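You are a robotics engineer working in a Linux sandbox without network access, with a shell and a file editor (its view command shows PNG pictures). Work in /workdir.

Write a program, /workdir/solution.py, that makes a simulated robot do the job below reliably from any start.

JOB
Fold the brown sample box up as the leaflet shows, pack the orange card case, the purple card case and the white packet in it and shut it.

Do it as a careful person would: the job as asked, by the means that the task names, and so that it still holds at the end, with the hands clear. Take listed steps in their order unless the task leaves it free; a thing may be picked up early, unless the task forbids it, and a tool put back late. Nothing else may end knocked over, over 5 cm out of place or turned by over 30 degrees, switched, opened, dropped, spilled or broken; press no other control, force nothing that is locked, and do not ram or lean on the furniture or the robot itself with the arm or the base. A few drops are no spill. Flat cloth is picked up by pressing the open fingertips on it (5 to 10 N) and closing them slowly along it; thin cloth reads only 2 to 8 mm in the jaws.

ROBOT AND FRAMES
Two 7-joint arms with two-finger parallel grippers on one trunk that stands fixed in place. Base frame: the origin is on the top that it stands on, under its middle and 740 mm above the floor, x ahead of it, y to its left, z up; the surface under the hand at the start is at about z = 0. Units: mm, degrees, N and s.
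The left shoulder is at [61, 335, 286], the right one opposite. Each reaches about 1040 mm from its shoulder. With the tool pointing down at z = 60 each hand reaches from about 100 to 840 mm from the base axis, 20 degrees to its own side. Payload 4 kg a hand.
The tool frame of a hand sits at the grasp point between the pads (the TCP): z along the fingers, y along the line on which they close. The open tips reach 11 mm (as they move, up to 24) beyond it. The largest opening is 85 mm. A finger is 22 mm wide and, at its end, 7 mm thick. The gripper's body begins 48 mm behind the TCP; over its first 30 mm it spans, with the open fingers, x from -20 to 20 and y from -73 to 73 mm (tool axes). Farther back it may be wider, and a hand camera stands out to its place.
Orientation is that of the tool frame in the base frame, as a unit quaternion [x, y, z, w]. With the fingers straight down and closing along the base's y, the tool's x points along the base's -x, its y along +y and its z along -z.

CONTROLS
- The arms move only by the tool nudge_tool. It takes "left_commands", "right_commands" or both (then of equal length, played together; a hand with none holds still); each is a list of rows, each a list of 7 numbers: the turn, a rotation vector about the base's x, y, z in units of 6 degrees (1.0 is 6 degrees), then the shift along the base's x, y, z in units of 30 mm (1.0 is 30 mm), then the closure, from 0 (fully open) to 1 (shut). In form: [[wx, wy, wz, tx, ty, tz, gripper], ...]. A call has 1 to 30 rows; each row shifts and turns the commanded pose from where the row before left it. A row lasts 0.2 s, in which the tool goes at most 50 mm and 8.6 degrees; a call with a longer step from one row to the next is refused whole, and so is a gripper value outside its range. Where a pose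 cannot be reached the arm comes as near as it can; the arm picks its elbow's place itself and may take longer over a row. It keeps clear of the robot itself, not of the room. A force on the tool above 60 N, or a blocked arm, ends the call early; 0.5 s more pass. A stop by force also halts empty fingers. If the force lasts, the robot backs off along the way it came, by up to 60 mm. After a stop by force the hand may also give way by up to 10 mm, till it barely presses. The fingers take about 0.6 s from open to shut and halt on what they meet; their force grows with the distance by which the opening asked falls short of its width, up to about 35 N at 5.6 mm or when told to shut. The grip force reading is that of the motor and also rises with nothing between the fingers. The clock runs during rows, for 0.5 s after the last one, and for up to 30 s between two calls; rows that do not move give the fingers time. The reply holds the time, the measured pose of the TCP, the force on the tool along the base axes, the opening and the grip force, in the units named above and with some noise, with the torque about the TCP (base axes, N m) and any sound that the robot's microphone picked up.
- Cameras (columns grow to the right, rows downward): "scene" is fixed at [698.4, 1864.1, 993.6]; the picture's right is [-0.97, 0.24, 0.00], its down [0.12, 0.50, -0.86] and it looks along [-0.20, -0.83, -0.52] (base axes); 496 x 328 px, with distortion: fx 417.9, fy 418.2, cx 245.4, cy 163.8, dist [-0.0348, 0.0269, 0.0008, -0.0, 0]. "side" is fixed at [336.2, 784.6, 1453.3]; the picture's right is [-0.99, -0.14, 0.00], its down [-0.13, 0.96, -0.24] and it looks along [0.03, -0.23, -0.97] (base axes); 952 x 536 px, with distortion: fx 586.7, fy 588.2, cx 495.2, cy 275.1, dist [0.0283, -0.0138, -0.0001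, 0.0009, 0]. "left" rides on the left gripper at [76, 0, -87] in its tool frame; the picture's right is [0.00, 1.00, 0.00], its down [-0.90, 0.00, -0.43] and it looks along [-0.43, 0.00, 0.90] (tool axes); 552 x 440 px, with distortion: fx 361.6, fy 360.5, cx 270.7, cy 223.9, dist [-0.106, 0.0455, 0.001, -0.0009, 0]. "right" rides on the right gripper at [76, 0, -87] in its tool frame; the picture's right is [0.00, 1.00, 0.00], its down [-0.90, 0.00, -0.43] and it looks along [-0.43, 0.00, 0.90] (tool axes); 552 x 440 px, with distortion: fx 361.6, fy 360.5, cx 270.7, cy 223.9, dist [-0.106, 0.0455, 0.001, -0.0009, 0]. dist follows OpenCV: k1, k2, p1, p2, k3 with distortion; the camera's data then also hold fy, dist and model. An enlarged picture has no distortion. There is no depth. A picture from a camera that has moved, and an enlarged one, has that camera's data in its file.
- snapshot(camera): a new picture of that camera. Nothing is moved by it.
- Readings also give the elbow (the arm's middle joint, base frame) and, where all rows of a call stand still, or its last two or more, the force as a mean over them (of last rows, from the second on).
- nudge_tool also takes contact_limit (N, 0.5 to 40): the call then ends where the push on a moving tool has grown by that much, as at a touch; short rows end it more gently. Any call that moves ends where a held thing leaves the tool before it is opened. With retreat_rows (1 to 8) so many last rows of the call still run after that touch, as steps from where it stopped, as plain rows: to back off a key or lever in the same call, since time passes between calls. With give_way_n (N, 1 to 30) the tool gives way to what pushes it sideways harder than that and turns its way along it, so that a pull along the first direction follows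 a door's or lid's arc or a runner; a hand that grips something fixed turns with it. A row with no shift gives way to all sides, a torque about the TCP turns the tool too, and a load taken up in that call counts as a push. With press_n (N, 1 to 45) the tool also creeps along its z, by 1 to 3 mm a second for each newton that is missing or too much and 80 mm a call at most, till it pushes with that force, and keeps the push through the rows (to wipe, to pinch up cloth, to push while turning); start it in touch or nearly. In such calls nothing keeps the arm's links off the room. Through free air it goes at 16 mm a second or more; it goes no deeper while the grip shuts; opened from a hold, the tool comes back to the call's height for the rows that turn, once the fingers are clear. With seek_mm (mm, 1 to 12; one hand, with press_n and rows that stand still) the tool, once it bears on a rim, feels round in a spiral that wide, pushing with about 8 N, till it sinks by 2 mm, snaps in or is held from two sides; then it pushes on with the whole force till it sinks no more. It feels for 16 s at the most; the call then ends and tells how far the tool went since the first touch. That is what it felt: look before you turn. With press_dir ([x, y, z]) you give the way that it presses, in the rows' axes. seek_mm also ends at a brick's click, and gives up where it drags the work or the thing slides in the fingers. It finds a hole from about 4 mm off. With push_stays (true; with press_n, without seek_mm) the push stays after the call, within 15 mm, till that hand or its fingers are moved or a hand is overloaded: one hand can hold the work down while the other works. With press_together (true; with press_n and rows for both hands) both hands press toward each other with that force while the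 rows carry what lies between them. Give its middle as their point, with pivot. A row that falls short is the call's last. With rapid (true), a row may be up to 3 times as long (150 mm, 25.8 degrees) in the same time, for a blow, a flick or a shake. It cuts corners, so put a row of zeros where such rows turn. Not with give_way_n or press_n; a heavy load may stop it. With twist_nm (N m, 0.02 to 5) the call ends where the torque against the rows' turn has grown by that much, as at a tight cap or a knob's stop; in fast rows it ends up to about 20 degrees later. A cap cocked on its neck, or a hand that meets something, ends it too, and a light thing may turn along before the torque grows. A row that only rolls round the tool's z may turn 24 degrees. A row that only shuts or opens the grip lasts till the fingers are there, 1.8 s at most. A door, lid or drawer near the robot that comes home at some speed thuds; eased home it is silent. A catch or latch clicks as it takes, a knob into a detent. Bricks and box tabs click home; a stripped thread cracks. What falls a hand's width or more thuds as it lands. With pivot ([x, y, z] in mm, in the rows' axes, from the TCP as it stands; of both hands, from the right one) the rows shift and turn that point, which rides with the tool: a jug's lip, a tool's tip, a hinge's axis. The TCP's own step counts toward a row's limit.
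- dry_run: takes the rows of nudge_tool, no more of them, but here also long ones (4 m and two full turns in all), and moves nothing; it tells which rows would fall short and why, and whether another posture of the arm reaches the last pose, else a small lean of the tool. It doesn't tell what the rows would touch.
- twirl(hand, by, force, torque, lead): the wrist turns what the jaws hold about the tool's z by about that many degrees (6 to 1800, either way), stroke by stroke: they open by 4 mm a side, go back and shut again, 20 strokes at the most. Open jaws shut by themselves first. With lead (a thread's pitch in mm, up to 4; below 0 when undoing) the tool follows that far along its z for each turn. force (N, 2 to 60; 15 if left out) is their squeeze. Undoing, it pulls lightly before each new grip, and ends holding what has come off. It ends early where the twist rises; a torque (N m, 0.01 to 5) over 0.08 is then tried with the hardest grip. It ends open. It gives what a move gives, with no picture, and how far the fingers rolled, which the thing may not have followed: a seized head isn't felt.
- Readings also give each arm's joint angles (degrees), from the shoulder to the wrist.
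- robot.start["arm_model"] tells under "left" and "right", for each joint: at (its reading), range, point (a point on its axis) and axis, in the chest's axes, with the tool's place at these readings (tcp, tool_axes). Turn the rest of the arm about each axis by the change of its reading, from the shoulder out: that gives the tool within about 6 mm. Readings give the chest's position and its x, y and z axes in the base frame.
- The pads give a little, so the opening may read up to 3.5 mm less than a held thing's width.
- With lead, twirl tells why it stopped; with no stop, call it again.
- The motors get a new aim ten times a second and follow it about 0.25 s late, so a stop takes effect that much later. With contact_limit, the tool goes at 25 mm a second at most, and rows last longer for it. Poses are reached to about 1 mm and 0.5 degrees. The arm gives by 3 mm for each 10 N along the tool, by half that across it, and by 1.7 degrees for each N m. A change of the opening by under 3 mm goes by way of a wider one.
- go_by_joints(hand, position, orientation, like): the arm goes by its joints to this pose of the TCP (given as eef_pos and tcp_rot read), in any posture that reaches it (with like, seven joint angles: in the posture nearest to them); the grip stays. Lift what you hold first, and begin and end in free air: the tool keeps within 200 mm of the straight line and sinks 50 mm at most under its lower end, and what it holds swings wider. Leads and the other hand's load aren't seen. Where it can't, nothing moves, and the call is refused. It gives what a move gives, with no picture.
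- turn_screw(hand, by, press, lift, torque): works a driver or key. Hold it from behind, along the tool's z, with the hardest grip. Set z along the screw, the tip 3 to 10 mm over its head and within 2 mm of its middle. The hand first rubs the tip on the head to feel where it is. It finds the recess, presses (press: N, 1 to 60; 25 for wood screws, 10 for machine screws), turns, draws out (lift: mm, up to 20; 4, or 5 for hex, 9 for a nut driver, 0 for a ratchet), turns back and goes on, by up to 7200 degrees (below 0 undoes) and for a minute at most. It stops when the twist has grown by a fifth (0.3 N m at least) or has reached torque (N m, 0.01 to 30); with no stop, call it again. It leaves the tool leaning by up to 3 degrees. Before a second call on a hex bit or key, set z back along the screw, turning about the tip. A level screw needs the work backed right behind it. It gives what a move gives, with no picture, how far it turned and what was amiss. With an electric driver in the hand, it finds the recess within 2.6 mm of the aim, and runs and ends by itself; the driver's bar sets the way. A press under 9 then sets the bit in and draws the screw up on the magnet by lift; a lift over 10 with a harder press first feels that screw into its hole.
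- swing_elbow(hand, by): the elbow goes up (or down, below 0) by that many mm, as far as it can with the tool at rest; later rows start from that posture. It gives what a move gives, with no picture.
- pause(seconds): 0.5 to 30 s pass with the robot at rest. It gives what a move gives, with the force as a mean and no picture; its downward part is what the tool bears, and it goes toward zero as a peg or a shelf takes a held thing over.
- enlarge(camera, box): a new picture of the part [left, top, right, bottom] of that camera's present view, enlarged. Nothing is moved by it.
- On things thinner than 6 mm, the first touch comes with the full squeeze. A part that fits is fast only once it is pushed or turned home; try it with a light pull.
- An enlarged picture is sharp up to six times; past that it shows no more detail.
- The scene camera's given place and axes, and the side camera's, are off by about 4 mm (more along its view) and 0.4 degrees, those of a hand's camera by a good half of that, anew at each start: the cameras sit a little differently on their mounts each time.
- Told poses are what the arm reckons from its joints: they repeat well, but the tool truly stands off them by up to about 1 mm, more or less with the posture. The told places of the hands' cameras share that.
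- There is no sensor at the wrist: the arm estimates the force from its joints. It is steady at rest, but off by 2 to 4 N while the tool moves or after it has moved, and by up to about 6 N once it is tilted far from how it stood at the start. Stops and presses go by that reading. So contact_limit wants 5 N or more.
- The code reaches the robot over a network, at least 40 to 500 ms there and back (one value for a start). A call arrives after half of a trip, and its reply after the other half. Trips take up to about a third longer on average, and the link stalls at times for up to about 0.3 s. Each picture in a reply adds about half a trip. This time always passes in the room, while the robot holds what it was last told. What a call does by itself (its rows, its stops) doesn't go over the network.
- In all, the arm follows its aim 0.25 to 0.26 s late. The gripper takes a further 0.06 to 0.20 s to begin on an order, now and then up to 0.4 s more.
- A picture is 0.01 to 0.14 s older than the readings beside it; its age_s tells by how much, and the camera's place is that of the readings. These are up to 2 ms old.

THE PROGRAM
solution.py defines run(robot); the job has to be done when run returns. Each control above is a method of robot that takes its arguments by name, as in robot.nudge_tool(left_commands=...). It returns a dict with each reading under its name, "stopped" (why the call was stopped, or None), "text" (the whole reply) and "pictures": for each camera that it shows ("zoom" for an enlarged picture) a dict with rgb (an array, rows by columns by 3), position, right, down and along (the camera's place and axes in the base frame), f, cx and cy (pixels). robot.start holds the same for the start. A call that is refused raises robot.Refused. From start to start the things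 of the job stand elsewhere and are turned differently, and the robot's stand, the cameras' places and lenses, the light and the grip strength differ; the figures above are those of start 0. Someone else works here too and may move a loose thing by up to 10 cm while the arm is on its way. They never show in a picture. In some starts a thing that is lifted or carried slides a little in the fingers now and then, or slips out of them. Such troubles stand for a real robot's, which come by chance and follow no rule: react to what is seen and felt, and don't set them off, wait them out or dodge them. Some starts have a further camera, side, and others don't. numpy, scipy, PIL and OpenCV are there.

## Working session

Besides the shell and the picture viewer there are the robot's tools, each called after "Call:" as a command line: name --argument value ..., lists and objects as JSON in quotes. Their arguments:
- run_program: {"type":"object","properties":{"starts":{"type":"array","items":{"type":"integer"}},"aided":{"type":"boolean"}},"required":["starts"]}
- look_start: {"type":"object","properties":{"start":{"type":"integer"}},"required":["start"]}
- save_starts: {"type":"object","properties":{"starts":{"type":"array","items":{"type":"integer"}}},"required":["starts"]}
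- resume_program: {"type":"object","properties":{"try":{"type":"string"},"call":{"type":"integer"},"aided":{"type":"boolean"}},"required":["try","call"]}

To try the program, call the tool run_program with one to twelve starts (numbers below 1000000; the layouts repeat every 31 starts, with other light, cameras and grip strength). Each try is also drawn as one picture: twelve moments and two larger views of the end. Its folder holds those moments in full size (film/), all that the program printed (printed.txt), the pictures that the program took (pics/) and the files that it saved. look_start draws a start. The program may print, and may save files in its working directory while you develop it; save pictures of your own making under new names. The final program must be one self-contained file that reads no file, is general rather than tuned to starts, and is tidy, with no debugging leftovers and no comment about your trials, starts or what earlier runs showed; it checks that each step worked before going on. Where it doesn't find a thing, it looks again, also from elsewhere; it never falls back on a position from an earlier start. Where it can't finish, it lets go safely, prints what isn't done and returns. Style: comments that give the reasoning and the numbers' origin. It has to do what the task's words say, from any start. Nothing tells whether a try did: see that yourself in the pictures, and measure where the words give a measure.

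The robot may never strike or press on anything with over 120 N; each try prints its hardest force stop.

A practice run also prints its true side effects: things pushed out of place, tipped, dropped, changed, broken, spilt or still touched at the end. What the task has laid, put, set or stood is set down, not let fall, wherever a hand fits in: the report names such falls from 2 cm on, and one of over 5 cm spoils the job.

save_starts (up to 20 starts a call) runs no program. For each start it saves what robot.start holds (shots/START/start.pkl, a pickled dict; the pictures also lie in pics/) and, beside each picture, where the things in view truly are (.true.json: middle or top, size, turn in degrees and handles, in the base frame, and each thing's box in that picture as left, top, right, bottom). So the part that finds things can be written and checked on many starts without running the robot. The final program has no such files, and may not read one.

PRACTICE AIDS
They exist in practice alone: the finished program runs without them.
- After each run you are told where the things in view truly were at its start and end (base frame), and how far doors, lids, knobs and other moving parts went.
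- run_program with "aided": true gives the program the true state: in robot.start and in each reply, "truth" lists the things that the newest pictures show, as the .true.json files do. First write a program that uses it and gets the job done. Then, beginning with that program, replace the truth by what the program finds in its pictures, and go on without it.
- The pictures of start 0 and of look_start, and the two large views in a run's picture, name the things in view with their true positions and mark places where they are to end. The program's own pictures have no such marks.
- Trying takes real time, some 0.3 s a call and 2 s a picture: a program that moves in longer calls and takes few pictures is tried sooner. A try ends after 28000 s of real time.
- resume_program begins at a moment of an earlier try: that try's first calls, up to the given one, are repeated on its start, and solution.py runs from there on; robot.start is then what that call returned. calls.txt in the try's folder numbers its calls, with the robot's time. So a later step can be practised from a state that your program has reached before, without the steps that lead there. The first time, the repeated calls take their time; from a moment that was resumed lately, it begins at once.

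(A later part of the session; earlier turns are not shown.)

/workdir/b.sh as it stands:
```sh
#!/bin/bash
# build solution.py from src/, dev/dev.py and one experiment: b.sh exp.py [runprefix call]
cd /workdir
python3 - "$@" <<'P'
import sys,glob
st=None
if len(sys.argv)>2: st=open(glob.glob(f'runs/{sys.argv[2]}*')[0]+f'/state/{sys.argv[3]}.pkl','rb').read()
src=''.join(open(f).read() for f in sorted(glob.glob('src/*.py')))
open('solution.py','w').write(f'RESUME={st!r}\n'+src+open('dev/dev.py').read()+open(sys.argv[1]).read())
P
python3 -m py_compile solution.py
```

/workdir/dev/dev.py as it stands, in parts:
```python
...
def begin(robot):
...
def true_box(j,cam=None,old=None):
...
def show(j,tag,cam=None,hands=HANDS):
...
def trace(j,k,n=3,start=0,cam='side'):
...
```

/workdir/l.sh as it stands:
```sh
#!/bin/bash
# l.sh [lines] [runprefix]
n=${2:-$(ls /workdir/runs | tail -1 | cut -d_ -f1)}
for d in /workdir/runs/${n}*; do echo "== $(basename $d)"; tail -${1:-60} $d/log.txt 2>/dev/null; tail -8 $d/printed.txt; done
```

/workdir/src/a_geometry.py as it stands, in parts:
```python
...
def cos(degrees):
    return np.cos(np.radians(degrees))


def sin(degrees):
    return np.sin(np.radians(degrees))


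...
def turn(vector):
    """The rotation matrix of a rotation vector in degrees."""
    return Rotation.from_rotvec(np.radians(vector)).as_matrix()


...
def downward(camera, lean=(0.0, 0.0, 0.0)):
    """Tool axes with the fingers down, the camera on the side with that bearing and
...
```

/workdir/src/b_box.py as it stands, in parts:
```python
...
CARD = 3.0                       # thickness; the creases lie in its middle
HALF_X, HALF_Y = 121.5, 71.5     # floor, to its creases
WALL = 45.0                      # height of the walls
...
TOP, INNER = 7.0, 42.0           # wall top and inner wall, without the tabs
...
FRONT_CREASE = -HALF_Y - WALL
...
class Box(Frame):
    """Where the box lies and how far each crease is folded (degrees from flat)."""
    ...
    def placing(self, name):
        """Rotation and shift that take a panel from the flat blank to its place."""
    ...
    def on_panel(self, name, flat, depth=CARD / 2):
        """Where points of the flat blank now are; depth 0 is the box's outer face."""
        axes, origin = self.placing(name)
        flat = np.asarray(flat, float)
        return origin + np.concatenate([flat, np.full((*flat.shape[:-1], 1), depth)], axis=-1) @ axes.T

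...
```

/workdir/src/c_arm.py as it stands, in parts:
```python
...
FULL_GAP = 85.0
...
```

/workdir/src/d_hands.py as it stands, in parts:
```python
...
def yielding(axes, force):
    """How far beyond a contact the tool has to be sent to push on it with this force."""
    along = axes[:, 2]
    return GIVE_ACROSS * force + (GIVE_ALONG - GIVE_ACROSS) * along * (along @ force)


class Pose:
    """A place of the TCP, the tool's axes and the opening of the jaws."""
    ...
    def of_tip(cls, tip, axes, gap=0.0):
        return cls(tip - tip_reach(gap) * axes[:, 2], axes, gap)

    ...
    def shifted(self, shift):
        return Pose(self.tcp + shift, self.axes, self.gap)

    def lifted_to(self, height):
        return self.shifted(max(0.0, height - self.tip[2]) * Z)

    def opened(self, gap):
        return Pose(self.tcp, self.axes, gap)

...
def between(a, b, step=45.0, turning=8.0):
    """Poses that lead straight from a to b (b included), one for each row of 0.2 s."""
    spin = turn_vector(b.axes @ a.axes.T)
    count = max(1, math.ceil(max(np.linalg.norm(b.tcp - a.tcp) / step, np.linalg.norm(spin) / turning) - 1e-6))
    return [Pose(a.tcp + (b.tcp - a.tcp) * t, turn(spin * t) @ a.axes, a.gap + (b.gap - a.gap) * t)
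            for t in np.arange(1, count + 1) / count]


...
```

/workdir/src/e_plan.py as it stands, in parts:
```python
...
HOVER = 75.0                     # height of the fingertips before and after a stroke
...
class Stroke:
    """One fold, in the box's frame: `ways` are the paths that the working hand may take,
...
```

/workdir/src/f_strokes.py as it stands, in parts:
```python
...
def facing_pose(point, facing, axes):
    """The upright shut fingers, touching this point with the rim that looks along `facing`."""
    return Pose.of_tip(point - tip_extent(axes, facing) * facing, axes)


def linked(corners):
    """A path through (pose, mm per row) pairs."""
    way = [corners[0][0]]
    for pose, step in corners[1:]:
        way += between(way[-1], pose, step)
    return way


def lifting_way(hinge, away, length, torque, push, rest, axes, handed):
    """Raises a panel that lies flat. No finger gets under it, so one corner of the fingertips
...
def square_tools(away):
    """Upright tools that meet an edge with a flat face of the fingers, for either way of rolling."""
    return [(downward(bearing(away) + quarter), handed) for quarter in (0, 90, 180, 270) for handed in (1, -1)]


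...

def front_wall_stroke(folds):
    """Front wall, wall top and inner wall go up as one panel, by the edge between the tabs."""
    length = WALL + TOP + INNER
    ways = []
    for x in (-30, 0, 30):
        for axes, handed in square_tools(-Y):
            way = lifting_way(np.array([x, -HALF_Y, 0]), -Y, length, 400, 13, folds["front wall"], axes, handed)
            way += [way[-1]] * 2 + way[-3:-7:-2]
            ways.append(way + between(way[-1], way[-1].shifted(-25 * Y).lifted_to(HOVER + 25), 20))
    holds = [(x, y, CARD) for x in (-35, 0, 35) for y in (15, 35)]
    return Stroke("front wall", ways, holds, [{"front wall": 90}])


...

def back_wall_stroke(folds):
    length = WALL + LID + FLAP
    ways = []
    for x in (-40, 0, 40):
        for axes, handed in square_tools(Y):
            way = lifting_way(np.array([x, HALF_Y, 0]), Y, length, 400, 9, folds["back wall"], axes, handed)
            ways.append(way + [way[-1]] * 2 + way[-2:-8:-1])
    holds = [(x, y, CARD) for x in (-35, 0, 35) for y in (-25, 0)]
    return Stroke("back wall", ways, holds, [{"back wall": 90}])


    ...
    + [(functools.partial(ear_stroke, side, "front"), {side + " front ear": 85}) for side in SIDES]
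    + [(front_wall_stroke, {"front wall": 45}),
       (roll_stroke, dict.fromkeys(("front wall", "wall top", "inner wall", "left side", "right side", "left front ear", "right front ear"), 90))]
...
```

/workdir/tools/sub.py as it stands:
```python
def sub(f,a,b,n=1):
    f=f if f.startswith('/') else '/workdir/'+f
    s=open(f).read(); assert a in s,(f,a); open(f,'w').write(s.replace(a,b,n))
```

```bash
cd /workdir
python3 - <<'E'
import sys; sys.path.insert(0,'tools')
from sub import sub
f='src/f_strokes.py'
s=open(f).read(); a=s.index('def front_wall_stroke'); b=s.index('def back_wall_stroke')
s=s[:a]+'''def on_inner_wall(x, wall, roll, radius):
    """A point of the inner wall's outer face, `radius` from its crease, and the outward normal
    there, when the front wall stands at `wall` and the two upper creases share `roll` degrees."""
    box = Box(0, 0, 0, {"front wall": wall, "wall top": roll / 2, "inner wall": roll / 2})
    return box.on_panel("inner wall", (x, FRONT_CREASE - TOP - radius), 0), -box.placing("inner wall")[0][:, 2]


def curling_way(x, axes):
    """Pushes the upright panel on. The sides stop the front wall, so the upper creases fold.
    Past the level the push opens the front wall again, and the path follows it."""
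    way = []
    for wall, roll, radius in np.vstack([np.linspace((83, 28, 35), (98, 34, 34), 3),
                                         np.linspace((98, 42, 34), (96, 84, 33), 6),
                                         np.linspace((95, 94, 23), (80, 160, 29), 9)]):
        face, outward = on_inner_wall(x, wall, roll, radius)
        way.append(facing_pose(face + yielding(axes, -9 * outward), Y if wall + roll <= 180 else -Y, axes))
    back = [way[-1]] * 2 + way[-3:-11:-2]
    return way + back + between(back[-1], back[-1].shifted(-30 * Y).lifted_to(HOVER + 25), 20)


def front_wall_stroke(folds):
    """Front wall, wall top and inner wall go up as one panel, by the edge between the tabs."""
    ways = [lifting_way(np.array([x, -HALF_Y, 0]), -Y, WALL + TOP + INNER, 400, 13, folds["front wall"], axes, handed) + curling_way(x, axes)
            for x in (-25, 0, 25) for axes, handed in square_tools(-Y) if abs(axes[1, 1]) > 0.5]
    holds = [(x, y, CARD) for x in (-70, -35, 0, 35, 70) for y in (15, 35)]
    return Stroke("front wall", ways, holds, [{"front wall": 90}])


def pinching_way(x, rest, roll, camera):
    """Open jaws roll the inner wall down: the outer pad backs the front wall, the inner one
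    presses the inner wall round. Open fingers fold when pushed on their tips or backs, so the
    tool leans out at first. Shutting the jaws takes the tabs into their slots."""
    def at(wall, roll, lean, slack):
        axes = downward(camera, -lean * Y)
        across = turn(lean * X) @ Y
        inner, outward = on_inner_wall(x, wall, roll, 30)
        inner = inner + slack * outward
        # The outer pad's rim meets the front wall where the line of the jaws does.
        normal = np.array([0, sin(wall), cos(wall)])
        gap = (inner - (x, -HALF_Y, CARD / 2)) @ normal + CARD / 2
        gap = np.clip(gap / (across @ normal) + slack / 2, 0, FULL_GAP)
        return Pose.of_tip(inner - gap / 2 * across, axes, gap)

    first = at(88, roll, 28, 12)
    start = first.shifted(-WALL * cos(rest) * Y + 8 * Z)
    way = linked([(start.lifted_to(HOVER + 20), 0), (start, 20), (first, 7)])
    way += [at(88, angle, np.interp(angle, (110, 170), (28, 0)), np.interp(angle, (roll, roll + 25), (6, -2))) for angle in np.arange(roll, 176, 7)]
    shut = at(90, 180, 0, 0).opened(0)
    return way + [shut] * 4 + [shut.opened(30)] * 2 + between(shut.opened(30), shut.opened(30).lifted_to(HOVER), 30)


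def roll_stroke(folds):
    roll = folds["wall top"] + folds["inner wall"]
    ways = [pinching_way(x, folds["front wall"], roll, camera) for x in (-25, 0, 25) for camera in (0, 180)]
    holds = [(x, y, CARD) for x in (-70, -35, 0, 35, 70) for y in (15, 35)]
    return Stroke("inner wall", ways, holds, [{"front wall": 90}])


'''+s[b:]
open(f,'w').write(s)
sub(f,'{"front wall": 45}','{"front wall": 55, "wall top": 35, "inner wall": 35}')
E
cat > dev/e14.py <<'E'
def main(robot):
    j=begin(robot); j.box=true_box(j,'side',j.box)
    trace(j,front_wall_stroke(j.box.folds),2,34); j.box=true_box(j,'side',j.box)
    trace(j,roll_stroke(j.box.folds),2,2); show(j,'end','side')
E
./b.sh dev/e14.py 029_start26 83
```

```text
(no output)
```

Call:
resume_program --try "029_start26" --call 83 --aided true

```text
start 26: the program ran to its end; ended at 230 s after 45 calls; force stops 0; side effects: samples is still touched; picture: runs/030_start26/film.png
truly, at the start (base frame, mm): brown sample box middle [218.0, 77.0, 2.0], turned 172.0 degrees; orange card case middle [474.0, -4.0, 9.0], turned -36.0 degrees; brown sample box inside top [218.0, 75.0, 3.0], turned 172.0 degrees; purple card case middle [364.0, -264.0, 9.0], turned -152.0 degrees; white packet middle [483.0, -217.0, 10.0], turned -101.0 degrees; brown sample box left front ear middle [374.0, 152.0, 2.0], turned to -0.0 degrees (shut 90.0, open 0.0); brown sample box left side middle [361.0, 56.0, 2.0], turned to 0.0 degrees (shut 90.0, open 0.0); brown sample box left back ear middle [347.0, -36.0, 2.0], turned to 0.0 degrees (shut 90.0, open 0.0); brown sample box front wall middle [231.0, 170.0, 2.0], turned to -0.0 degrees (shut 90.0, open 0.0); brown sample box wall top middle [235.0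, 196.0, 2.0], turned to -0.0 degrees (shut 90.0, open 0.0); brown sample box inner wall middle [239.0, 221.0, 2.0], turned to -0.0 degrees (shut 90.0, open 0.0); brown sample box left lid wing middle [324.0, -127.0, 2.0], turned to 0.0 degrees (shut 90.0, open 0.0); brown sample box back wall middle [204.0, -16.0, 2.0], turned to -0.0 degrees (shut 90.0, open 0.0); brown sample box lid flap middle [179.0, -188.0, 2.0], turned to 0.0 degrees (shut 90.0, open 0.0); brown sample box lid middle [191.0, -104.0, 2.0], turned to -0.0 degrees (shut 90.0, open 0.0); brown sample box right front ear middle [89.0, 194.0, 2.0], turned to -0.0 degrees (shut 90.0, open 0.0)
truly, at the end (base frame, mm): brown sample box middle [428.0, -91.0, 2.0], turned 176.0 degrees; orange card case middle [704.0, -236.0, 9.0], turned -66.0 degrees; brown sample box inside top [428.0, -93.0, 3.0], turned 176.0 degrees; purple card case middle [354.0, -480.0, 9.0], turned 169.0 degrees; white packet middle [494.0, -515.0, 10.0], turned -139.0 degrees; brown sample box inner wall middle [435.0, 1.0, 64.0], turned to 1.4 degrees (shut 90.0, open 0.0); brown sample box wall top middle [436.0, 7.0, 40.0], turned to 52.8 degrees (shut 90.0, open 0.0); brown sample box left side middle [556.0, -101.0, 23.0], turned to 73.5 degrees (shut 90.0, open 0.0); brown sample box left back ear middle [552.0, -194.0, 22.0], turned to -6.8 degrees (shut 90.0, open 0.0); brown sample box front wall middle [435.0, -6.0, 19.0], turned to 50.8 degrees (shut 90.0, open 0.0); brown sample box back wall middle [421.0, -185.0, 2.0], turned to 0.0 degrees (shut 90.0, open 0.0); brown sample box left front ear middle [535.0, -26.0, 31.0], turned to 79.7 degrees (shut 90.0, open 0.0); brown sample box right front ear middle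 [336.0, -12.0, 29.0], turned to 81.2 degrees (shut 90.0, open 0.0); brown sample box left lid wing middle [548.0, -287.0, 2.0], turned to 0.1 degrees (shut 90.0, open 0.0); brown sample box right side middle [303.0, -82.0, 24.0], turned to 78.3 degrees (shut 90.0, open 0.0); brown sample box lid middle [415.0, -274.0, 2.0], turned to -0.0 degrees (shut 90.0, open 0.0)
truly, parts that move: brown sample box left front ear turns from 90 (shut) to 0 (open) degrees: -0 at the start, -6.9 to 138.6 on the way, 79.7 at the end; brown sample box left side turns from 90 (shut) to 0 (open) degrees: 0 at the start, 0 to 80.5 on the way, 73.5 at the end; brown sample box left back ear turns from 90 (shut) to 0 (open) degrees: 0 at the start, -6.9 to 0.1 on the way, -6.8 at the end; brown sample box front wall turns from 90 (shut) to 0 (open) degrees: -0 at the start, -0 to 98.8 on the way, 50.8 at the end; brown sample box wall top turns from 90 (shut) to 0 (open) degrees: -0 at the start, -0 to 94 on the way, 52.8 at the end; brown sample box inner wall turns from 90 (shut) to 0 (open) degrees: -0 at the start, -3.9 to 13.8 on the way, 1.4 at the end; brown sample box left lid wing turns from 90 (shut) to 0 (open) degrees: 0 at the start, 0 to 0.1 on the way, 0.1 at the end; brown sample box back wall turns from 90 (shut) to 0 (open) degrees: -0 at the start, -0 to 0.2 on the way, 0 at the end
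```

```bash
cd /workdir && ./l.sh 70
```

```text
== 030_start26
   plan 32 worker left cam -175 hold [-70.0, 35.0, 5.0] roll 7 lean [-8.0, 11.0]
[90] ready t=182 box [429.2, -89.4] y175.0 LS=66 LFE=80 LBE=-7 RS=77 RFE=81 | l [24.6, -179.4, 74.6] f[1, -1, 2] | r [-70.1, 34.9, 3.2] f[1, -1, 33]
[92] 34 d[1.2, 2.5] 0.7 FW=69 WT=9 IW=8 RFE=83 | l [25.0, -95.4, 88.2] f[0, -4, 3]
[93] 36 aim [25.0, -77.3, 88.5]  d[1.2, 2.5] 0.7 FW=80 LFE=85 RFE=87 | l [24.7, -77.9, 90.2] f[3, -4, 6]
[94] 38 aim [25.0, -53.1, 81.7]  d[1.2, 2.5] 0.7 FW=94 WT=12 IW=11 LFE=101 RFE=110 | l [24.3, -52.0, 86.3] f[0, -4, 9]
[95] 40 aim [25.0, -38.8, 72.7]  d[1.2, 2.5] 0.7 FW=98 WT=25 IW=14 LFE=112 RFE=139 | l [24.2, -37.9, 76.0] f[2, -2, 8]
[96] 42 aim [25.0, -35.2, 63.8]  d[1.2, 2.5] 0.7 WT=37 LS=67 LFE=120 RFE=142 | l [24.1, -33.5, 67.9] f[0, 1, 9]
[97] 44 aim [25.0, -34.3, 54.1]  d[1.2, 2.5] 0.7 WT=51 LS=72 LFE=128 RFE=138 | l [24.2, -30.6, 59.4] f[0, 1, 9]
[98] 46 aim [25.0, -33.9, 45.3]  d[1.2, 2.5] 0.7 WT=56 LS=75 LFE=132 RFE=138 | l [24.1, -29.3, 56.3] f[3, 0, 18]
[99] 48 aim [25.0, -37.5, 39.7]  d[1.2, 2.5] 0.7 WT=58 LS=76 LFE=133 RFE=137 | l [24.0, -29.3, 55.2] f[5, 3, 26]
[100] 50 aim [25.0, -42.5, 33.7]  d[1.2, 2.5] 0.7 WT=60 LS=77 LFE=134 RFE=136 | l [24.0, -29.4, 54.1] f[6, 7, 33]
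[101] 52 aim [25.0, -48.9, 27.8]  d[1.2, 2.5] 0.7 WT=62 LS=78 LFE=136 RS=77 RFE=137 | l [23.8, -30.5, 53.2] f[5, 12, 39]
[102] 54 aim [25.0, -56.4, 22.2]  d[1.2, 2.3] 0.7 WT=64 LS=79 LFE=136 RS=78 RFE=138 | l [22.5, -34.4, 52.3] f[7, 16, 46]
[103] 56 aim [25.0, -56.4, 22.2]  d[1.2, 2.3] 0.7 WT=66 IW=12 LS=80 LFE=138 RS=79 RFE=139 | l [22.3, -34.7, 51.7] f[7, 16, 45]
[104] 58 aim [25.0, -42.5, 33.7]  d[1.0, 2.3] 0.7 WT=68 IW=12 LS=80 LFE=138 | l [22.2, -35.1, 51.5] f[2, 1, 31]
[105] 60 aim [25.0, -33.9, 45.3]  d[1.0, 2.3] 0.7  | l [22.3, -35.0, 51.6] f[-1, -5, 13]
[106] 62 aim [25.0, -48.9, 72.7]  d[1.0, 2.3] 0.7 FW=88 WT=46 IW=4 LS=74 LFE=99 RS=79 RFE=95 | l [25.4, -48.6, 72.9] f[-2, -1, 2]
[107] 64 aim [25.0, -63.9, 100.0]  d[1.0, 2.3] 0.7 FW=55 WT=37 IW=1 LS=74 LFE=80 RFE=81 | l [25.4, -63.7, 100.3] f[1, 0, -1]
   plan 39 worker left cam 180 hold [-70.0, 35.0, 5.0] roll 6 lean [-8.0, 12.0]
[110] ready t=208 box [428.6, -91.4] y175.5 FW=55 WT=37 LS=74 LFE=80 LBE=-7 RS=78 RFE=81 | l [-0.4, -98.7, 95.6] f[1, 0, 2] g18.9 | r [-70.6, 34.6, 3.1] f[0, 1, 32]
[111] 2 d[0.0, 0.0] 0.0  | l [-0.5, -91.9, 87.0] f[-1, -2, 1] g18.9
[112] 4 aim [-0.0, -79.0, 82.9]  d[0.0, 0.0] 0.0 FW=60 WT=38 | l [-0.3, -79.5, 83.1] f[0, -3, 1] g18.9
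[113] 6 aim [-0.0, -68.8, 76.8]  d[0.0, 0.0] 0.0 FW=68 WT=41 LS=72 LFE=82 RS=77 RFE=83 | l [-0.4, -68.9, 76.8] f[1, -1, 1] g21.2
[114] 8 aim [-0.0, -62.4, 67.4]  d[0.0, 0.0] 0.0 FW=72 WT=47 LS=72 LFE=83 RFE=84 | l [-0.6, -63.6, 68.5] f[1, -1, 4] g29.9
[115] 10 aim [0.0, -58.0, 56.8]  d[0.0, 0.0] 0.0 FW=79 IW=1 LFE=88 RFE=86 | l [-1.3, -58.3, 63.2] f[3, -3, 15] g38.9
[116] 12 aim [0.0, -56.4, 48.6]  d[0.0, 0.0] 0.0 FW=82 WT=51 IW=-2 LFE=92 RFE=89 | l [-1.2, -56.2, 60.8] f[4, -5, 25] g42.1
[117] 14 aim [0.0, -55.6, 40.5]  d[0.0, 0.0] 0.0 FW=83 WT=54 IW=-4 LFE=95 RFE=92 | l [-1.5, -55.2, 58.7] f[5, -6, 37] g46.7
[118] 16 aim [-0.0, -55.9, 32.9]  d[0.0, 0.0] 0.0 FW=80 WT=65 LS=72 LFE=96 | l [-1.5, -56.1, 51.8] f[4, -3, 32] g57.5
[119] 18 aim [0.0, -57.1, 28.1]  d[0.0, 0.0] 0.0 FW=54 WT=85 IW=9 LS=75 LFE=85 RS=79 RFE=81 | l [-1.5, -56.4, 32.3] f[1, 1, 9] g39.6
[120] 20 aim [-0.0, -59.1, 24.2]  d[0.0, 0.0] 0.0 FW=51 WT=89 LFE=87 RFE=83 | l [-1.6, -57.6, 28.8] f[0, -1, 8] g34.7
[121] 22 aim [0.0, -61.8, 21.0]  d[0.0, 0.0] 0.0 FW=50 WT=91 LFE=87 | l [-1.7, -60.1, 25.1] f[0, 1, 6] g35.2
[122] 24 aim [0.0, -65.0, 18.6]  d[0.0, 0.0] 0.0 FW=50 LFE=88 RFE=84 | l [-1.3, -62.9, 24.1] f[-1, 2, 7] g35.6
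[123] 26 aim [0.0, -68.0, 16.8]  d[0.0, 0.0] 0.0 FW=48 WT=94 LS=77 LFE=90 RS=80 RFE=85 | l [-1.5, -65.3, 22.3] f[0, 2, 9] g35.6
[124] 28 aim [0.0, -68.0, 16.8]  d[0.0, 0.0] 0.0  | l [-1.5, -65.4, 22.2] f[0, 2, 9] g35.6
   TEXT 125 stopped in row 2 (left hand): the held thing left the tool; the commanded pose is now the measured one
[125] 30 aim [0.0, -68.0, 17.3] stopped in row 2 (left hand): the held thing left the tool; the commanded pose is now the measured one d[0.0, 0.0] 0.0 FW=51 WT=92 IW=8 LS=76 RS=79 RFE=85 | l [-0.8, -66.8, 21.4] f[1, 1, 4] g35.2
[126] 32 aim [0.0, -68.0, 46.1]  d[0.2, 0.0] 0.0 FW=62 WT=64 IW=3 LS=74 LFE=80 RS=78 RFE=82 | l [0.0, -68.0, 46.0] f[0, -2, 2] g34.7
[127] 34 aim [0.0, -68.0, 75.0]  d[0.2, 0.0] 0.0 FW=56 WT=53 IW=1 RFE=81 | l [0.3, -68.0, 73.9] f[-1, 0, 0] g31.5
[128] end t=229 box [428.4, -91.4] y175.5 FW=54 WT=53 LS=74 LFE=80 LBE=-7 RS=78 RFE=81 | l [0.3, -68.0, 73.9] f[-1, 0, 0] g31.5 | r [-70.4, 34.9, 4.1] f[1, 2, 5]
```

```bash
cd /workdir && wc -l src/* dev/dev.py && cat src/a_geometry.py src/b_box.py
```

```text
   92 src/a_geometry.py
  123 src/b_box.py
   94 src/c_arm.py
  165 src/d_hands.py
   97 src/e_plan.py
  211 src/f_strokes.py
  128 src/f_tmove.py
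  130 src/g_work.py
   73 src/h_view.py
   87 src/i_room.py
  107 dev/dev.py
 1307 total
import functools
import math

import cv2
import numpy as np
from scipy.spatial.transform import Rotation

X, Y, Z = np.eye(3)
HANDS = ("left", "right")
OTHER = {"left": "right", "right": "left"}


class Trouble(Exception):
    """A step could not be done; the text says which."""


# ---------------------------------------------------------------- geometry

def unit(v):
    v = np.asarray(v, float)
    return v / np.maximum(np.linalg.norm(v, axis=-1, keepdims=True), 1e-9)


def dot(a, b):
    return np.sum(a * b, axis=-1)


def cos(degrees):
    return np.cos(np.radians(degrees))


def sin(degrees):
    return np.sin(np.radians(degrees))


def wrap(degrees):
    return (degrees + 180) % 360 - 180


def bearing(v):
    v = np.asarray(v, float)
    return np.degrees(np.arctan2(v[..., 1], v[..., 0]))


def level(degrees):
    """The level unit vector with this bearing."""
    degrees = np.asarray(degrees, float)
    return np.stack([cos(degrees), sin(degrees), np.zeros_like(degrees)], axis=-1)


def turn(vector):
    """The rotation matrix of a rotation vector in degrees."""
    return Rotation.from_rotvec(np.radians(vector)).as_matrix()


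def turn_vector(matrix):
    return np.degrees(Rotation.from_matrix(matrix).as_rotvec())


def downward(camera, lean=(0.0, 0.0, 0.0)):
    """Tool axes with the fingers down, the camera on the side with that bearing and
    the wrist leaning over by the level vector `lean` (degrees)."""
    x = level(camera)
    z = np.broadcast_to(-Z, x.shape)
    return turn(np.cross(Z, lean)) @ np.stack([x, np.cross(z, x), z], axis=-1)



def grid(xs, ys):
    """Points on the table's plane, x along the columns."""
    x, y = np.meshgrid(xs, ys)
    return np.stack([x, y, np.zeros_like(x)], axis=-1).astype(float)


def outside(points, solid):
    """How far points lie outside a convex solid, which is rows of outward normal and offset."""
    return np.max(points[..., :3] @ solid[:, :3].T - solid[:, 3], axis=-1)


class Frame:
    """The place and turn of a thing that lies level."""

    def __init__(self, x, y, yaw, z=0.0):
        self.origin = np.array([x, y, z], float)
        self.yaw = yaw
        self.axes = turn(yaw * Z)

    def point(self, local):
        return self.origin + np.asarray(local, float) @ self.axes.T

    def local(self, point):
        return (np.asarray(point, float) - self.origin) @ self.axes

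# ---------------------------------------------------------------- the box

# The box's own frame: origin on the table under the middle of the floor, x along its
# width, y toward the lid. All sizes are measured on pictures of the flat blank.
CARD = 3.0                       # thickness; the creases lie in its middle
HALF_X, HALF_Y = 121.5, 71.5     # floor, to its creases
WALL = 45.0                      # height of the walls
EAR_Y = 68.0                     # where the ears hinge on the sides
TOP, INNER = 7.0, 42.0           # wall top and inner wall, without the tabs
LID_X, LID = 117.0, 133.0        # half width and depth of the lid
FLAP = 37.0                      # lid flap and lid wings
FRONT_CREASE = -HALF_Y - WALL
LID_CREASE = HALF_Y + WALL
FLAP_CREASE = LID_CREASE + LID
SIDES = {"left": -1, "right": 1}
SLOTS = [[(s * 49, -66.8), (s * 85.6, -66.8), (s * 85.6, -62.3), (s * 49, -62.3)] for s in (-1, 1)]


def both_halves(half):
    return half + [(-x, y) for x, y in reversed(half)]


def make_panels():
    """name: (panel it hangs on, point of the crease, direction away from the crease, outline)"""
    panels = {
        "floor": (None, None, None, both_halves([(122.5, -71.5), (122.5, 71.5)])),
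        "front wall": ("floor", (0, -HALF_Y), -Y, both_halves([(122.5, -71.5), (122.5, -117)])),
        "wall top": ("front wall", (0, FRONT_CREASE), -Y, both_halves([(118.7, -116.5), (118.3, -123.5)])),
        "inner wall": ("wall top", (0, FRONT_CREASE - TOP), -Y, both_halves(
            [(118.3, -123.5), (116, -166), (84.6, -166), (82.7, -169), (52, -169), (49.6, -166)])),
        "back wall": ("floor", (0, HALF_Y), Y, both_halves([(122, 71.5), (122, 117.5)])),
        "lid": ("back wall", (0, LID_CREASE), Y, both_halves([(117.6, 116.5), (117.6, 250.5)])),
        "lid flap": ("lid", (0, FLAP_CREASE), Y, both_halves([(112, 249.5), (100.5, 286.7)])),
    }
    for side, s in SIDES.items():
        def mirrored(outline):
            return [(s * x, y) for x, y in outline]
        panels[side + " side"] = ("floor", (s * HALF_X, 0), s * X, mirrored(
            [(121.5, -68.8), (166.5, -68.8), (166.5, 68.8), (121.5, 68.8)]))
        panels[side + " front ear"] = (side + " side", (0, -EAR_Y), -Y, mirrored(
            [(124.8, -68), (164.7, -68), (164.7, -107), (155, -126.3), (124.8, -126.3)]))
        panels[side + " back ear"] = (side + " side", (0, EAR_Y), Y, mirrored(
            [(124.8, 68), (164.7, 68), (164.7, 101.2), (154.8, 121), (124.8, 121)]))
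        panels[side + " lid wing"] = ("lid", (s * LID_X, 0), s * X, mirrored(
            [(117, 123.6), (124.8, 125.1), (132.1, 130), (139.7, 138.4), (147.1, 150.3),
             (154.2, 164.3), (154.2, 229), (117, 243.5)]))
    return panels


PANELS = make_panels()


class Box(Frame):
    """Where the box lies and how far each crease is folded (degrees from flat)."""

    def __init__(self, x, y, yaw, folds=None):
        super().__init__(x, y, yaw)
        self.folds = {**dict.fromkeys(PANELS, 0.0), **(folds or {})}

    def at(self, x, y, yaw):
        return Box(x, y, yaw, self.folds)

    def folded(self, folds):
        return Box(*self.origin[:2], self.yaw, {**self.folds, **folds})

    def placing(self, name):
        """Rotation and shift that take a panel from the flat blank to its place."""
        parent, crease, away, _ = PANELS[name]
        if parent is None:
            return self.axes, self.origin
        axes, origin = self.placing(parent)
        fold = turn(self.folds[name] * np.cross(away, Z))
        hinge = np.array([*crease, CARD / 2])
        return axes @ fold, origin + axes @ (hinge - fold @ hinge)

    def on_panel(self, name, flat, depth=CARD / 2):
        """Where points of the flat blank now are; depth 0 is the box's outer face."""
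        axes, origin = self.placing(name)
        flat = np.asarray(flat, float)
        return origin + np.concatenate([flat, np.full((*flat.shape[:-1], 1), depth)], axis=-1) @ axes.T

    def outline(self, name, depth=CARD / 2):
        return self.on_panel(name, PANELS[name][3], depth)

    def cloud(self):
        """Points all over the card, to keep the hands off it."""
        return self.point(folded_points(tuple(self.folds.items())))


@functools.lru_cache(maxsize=500)
def folded_points(folds):
    box = Box(0, 0, 0, dict(folds))
    return np.vstack([box.on_panel(name, cover(panel[3])) for name, panel in PANELS.items()])


def cover(outline, spacing=24.0):
    """Points on the rim and the face of an outline, at most `spacing` apart."""
    corners = np.array(outline, float)
    rim = [a + (b - a) * t for a, b in zip(corners, np.roll(corners, -1, axis=0))
           for t in np.linspace(0, 1, math.ceil(np.linalg.norm(b - a) / spacing), endpoint=False)]
    low, high = corners.min(0), corners.max(0)
    xs, ys = (np.linspace(a, b, math.ceil((b - a) / spacing) + 1)[1:-1] for a, b in zip(low, high))
    face = [(x, y) for x in xs for y in ys if cv2.pointPolygonTest(corners.astype(np.float32), (x, y), False) > 0]
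    return np.array(rim + face)


# Width, length and height of what is packed.
SIZES = {"orange card case": (59, 99, 18), "purple card case": (59, 99, 18), "white packet": (44, 66, 20)}


class Item(Frame):
    """A thing to pack: origin under its middle, x along its width."""

    def __init__(self, name, x, y, yaw, z=0.0):
        super().__init__(x, y, yaw, z)
        self.name, self.size = name, np.array(SIZES[name], float)

    def balls(self):
        half = (self.size - self.size[2]) / 2
        spots = grid(np.linspace(-half[0], half[0], 3), np.linspace(-half[1], half[1], 5)).reshape(-1, 3)
        return as_balls(self.point(spots + self.size[2] / 2 * Z), 0.7 * self.size[2])
```

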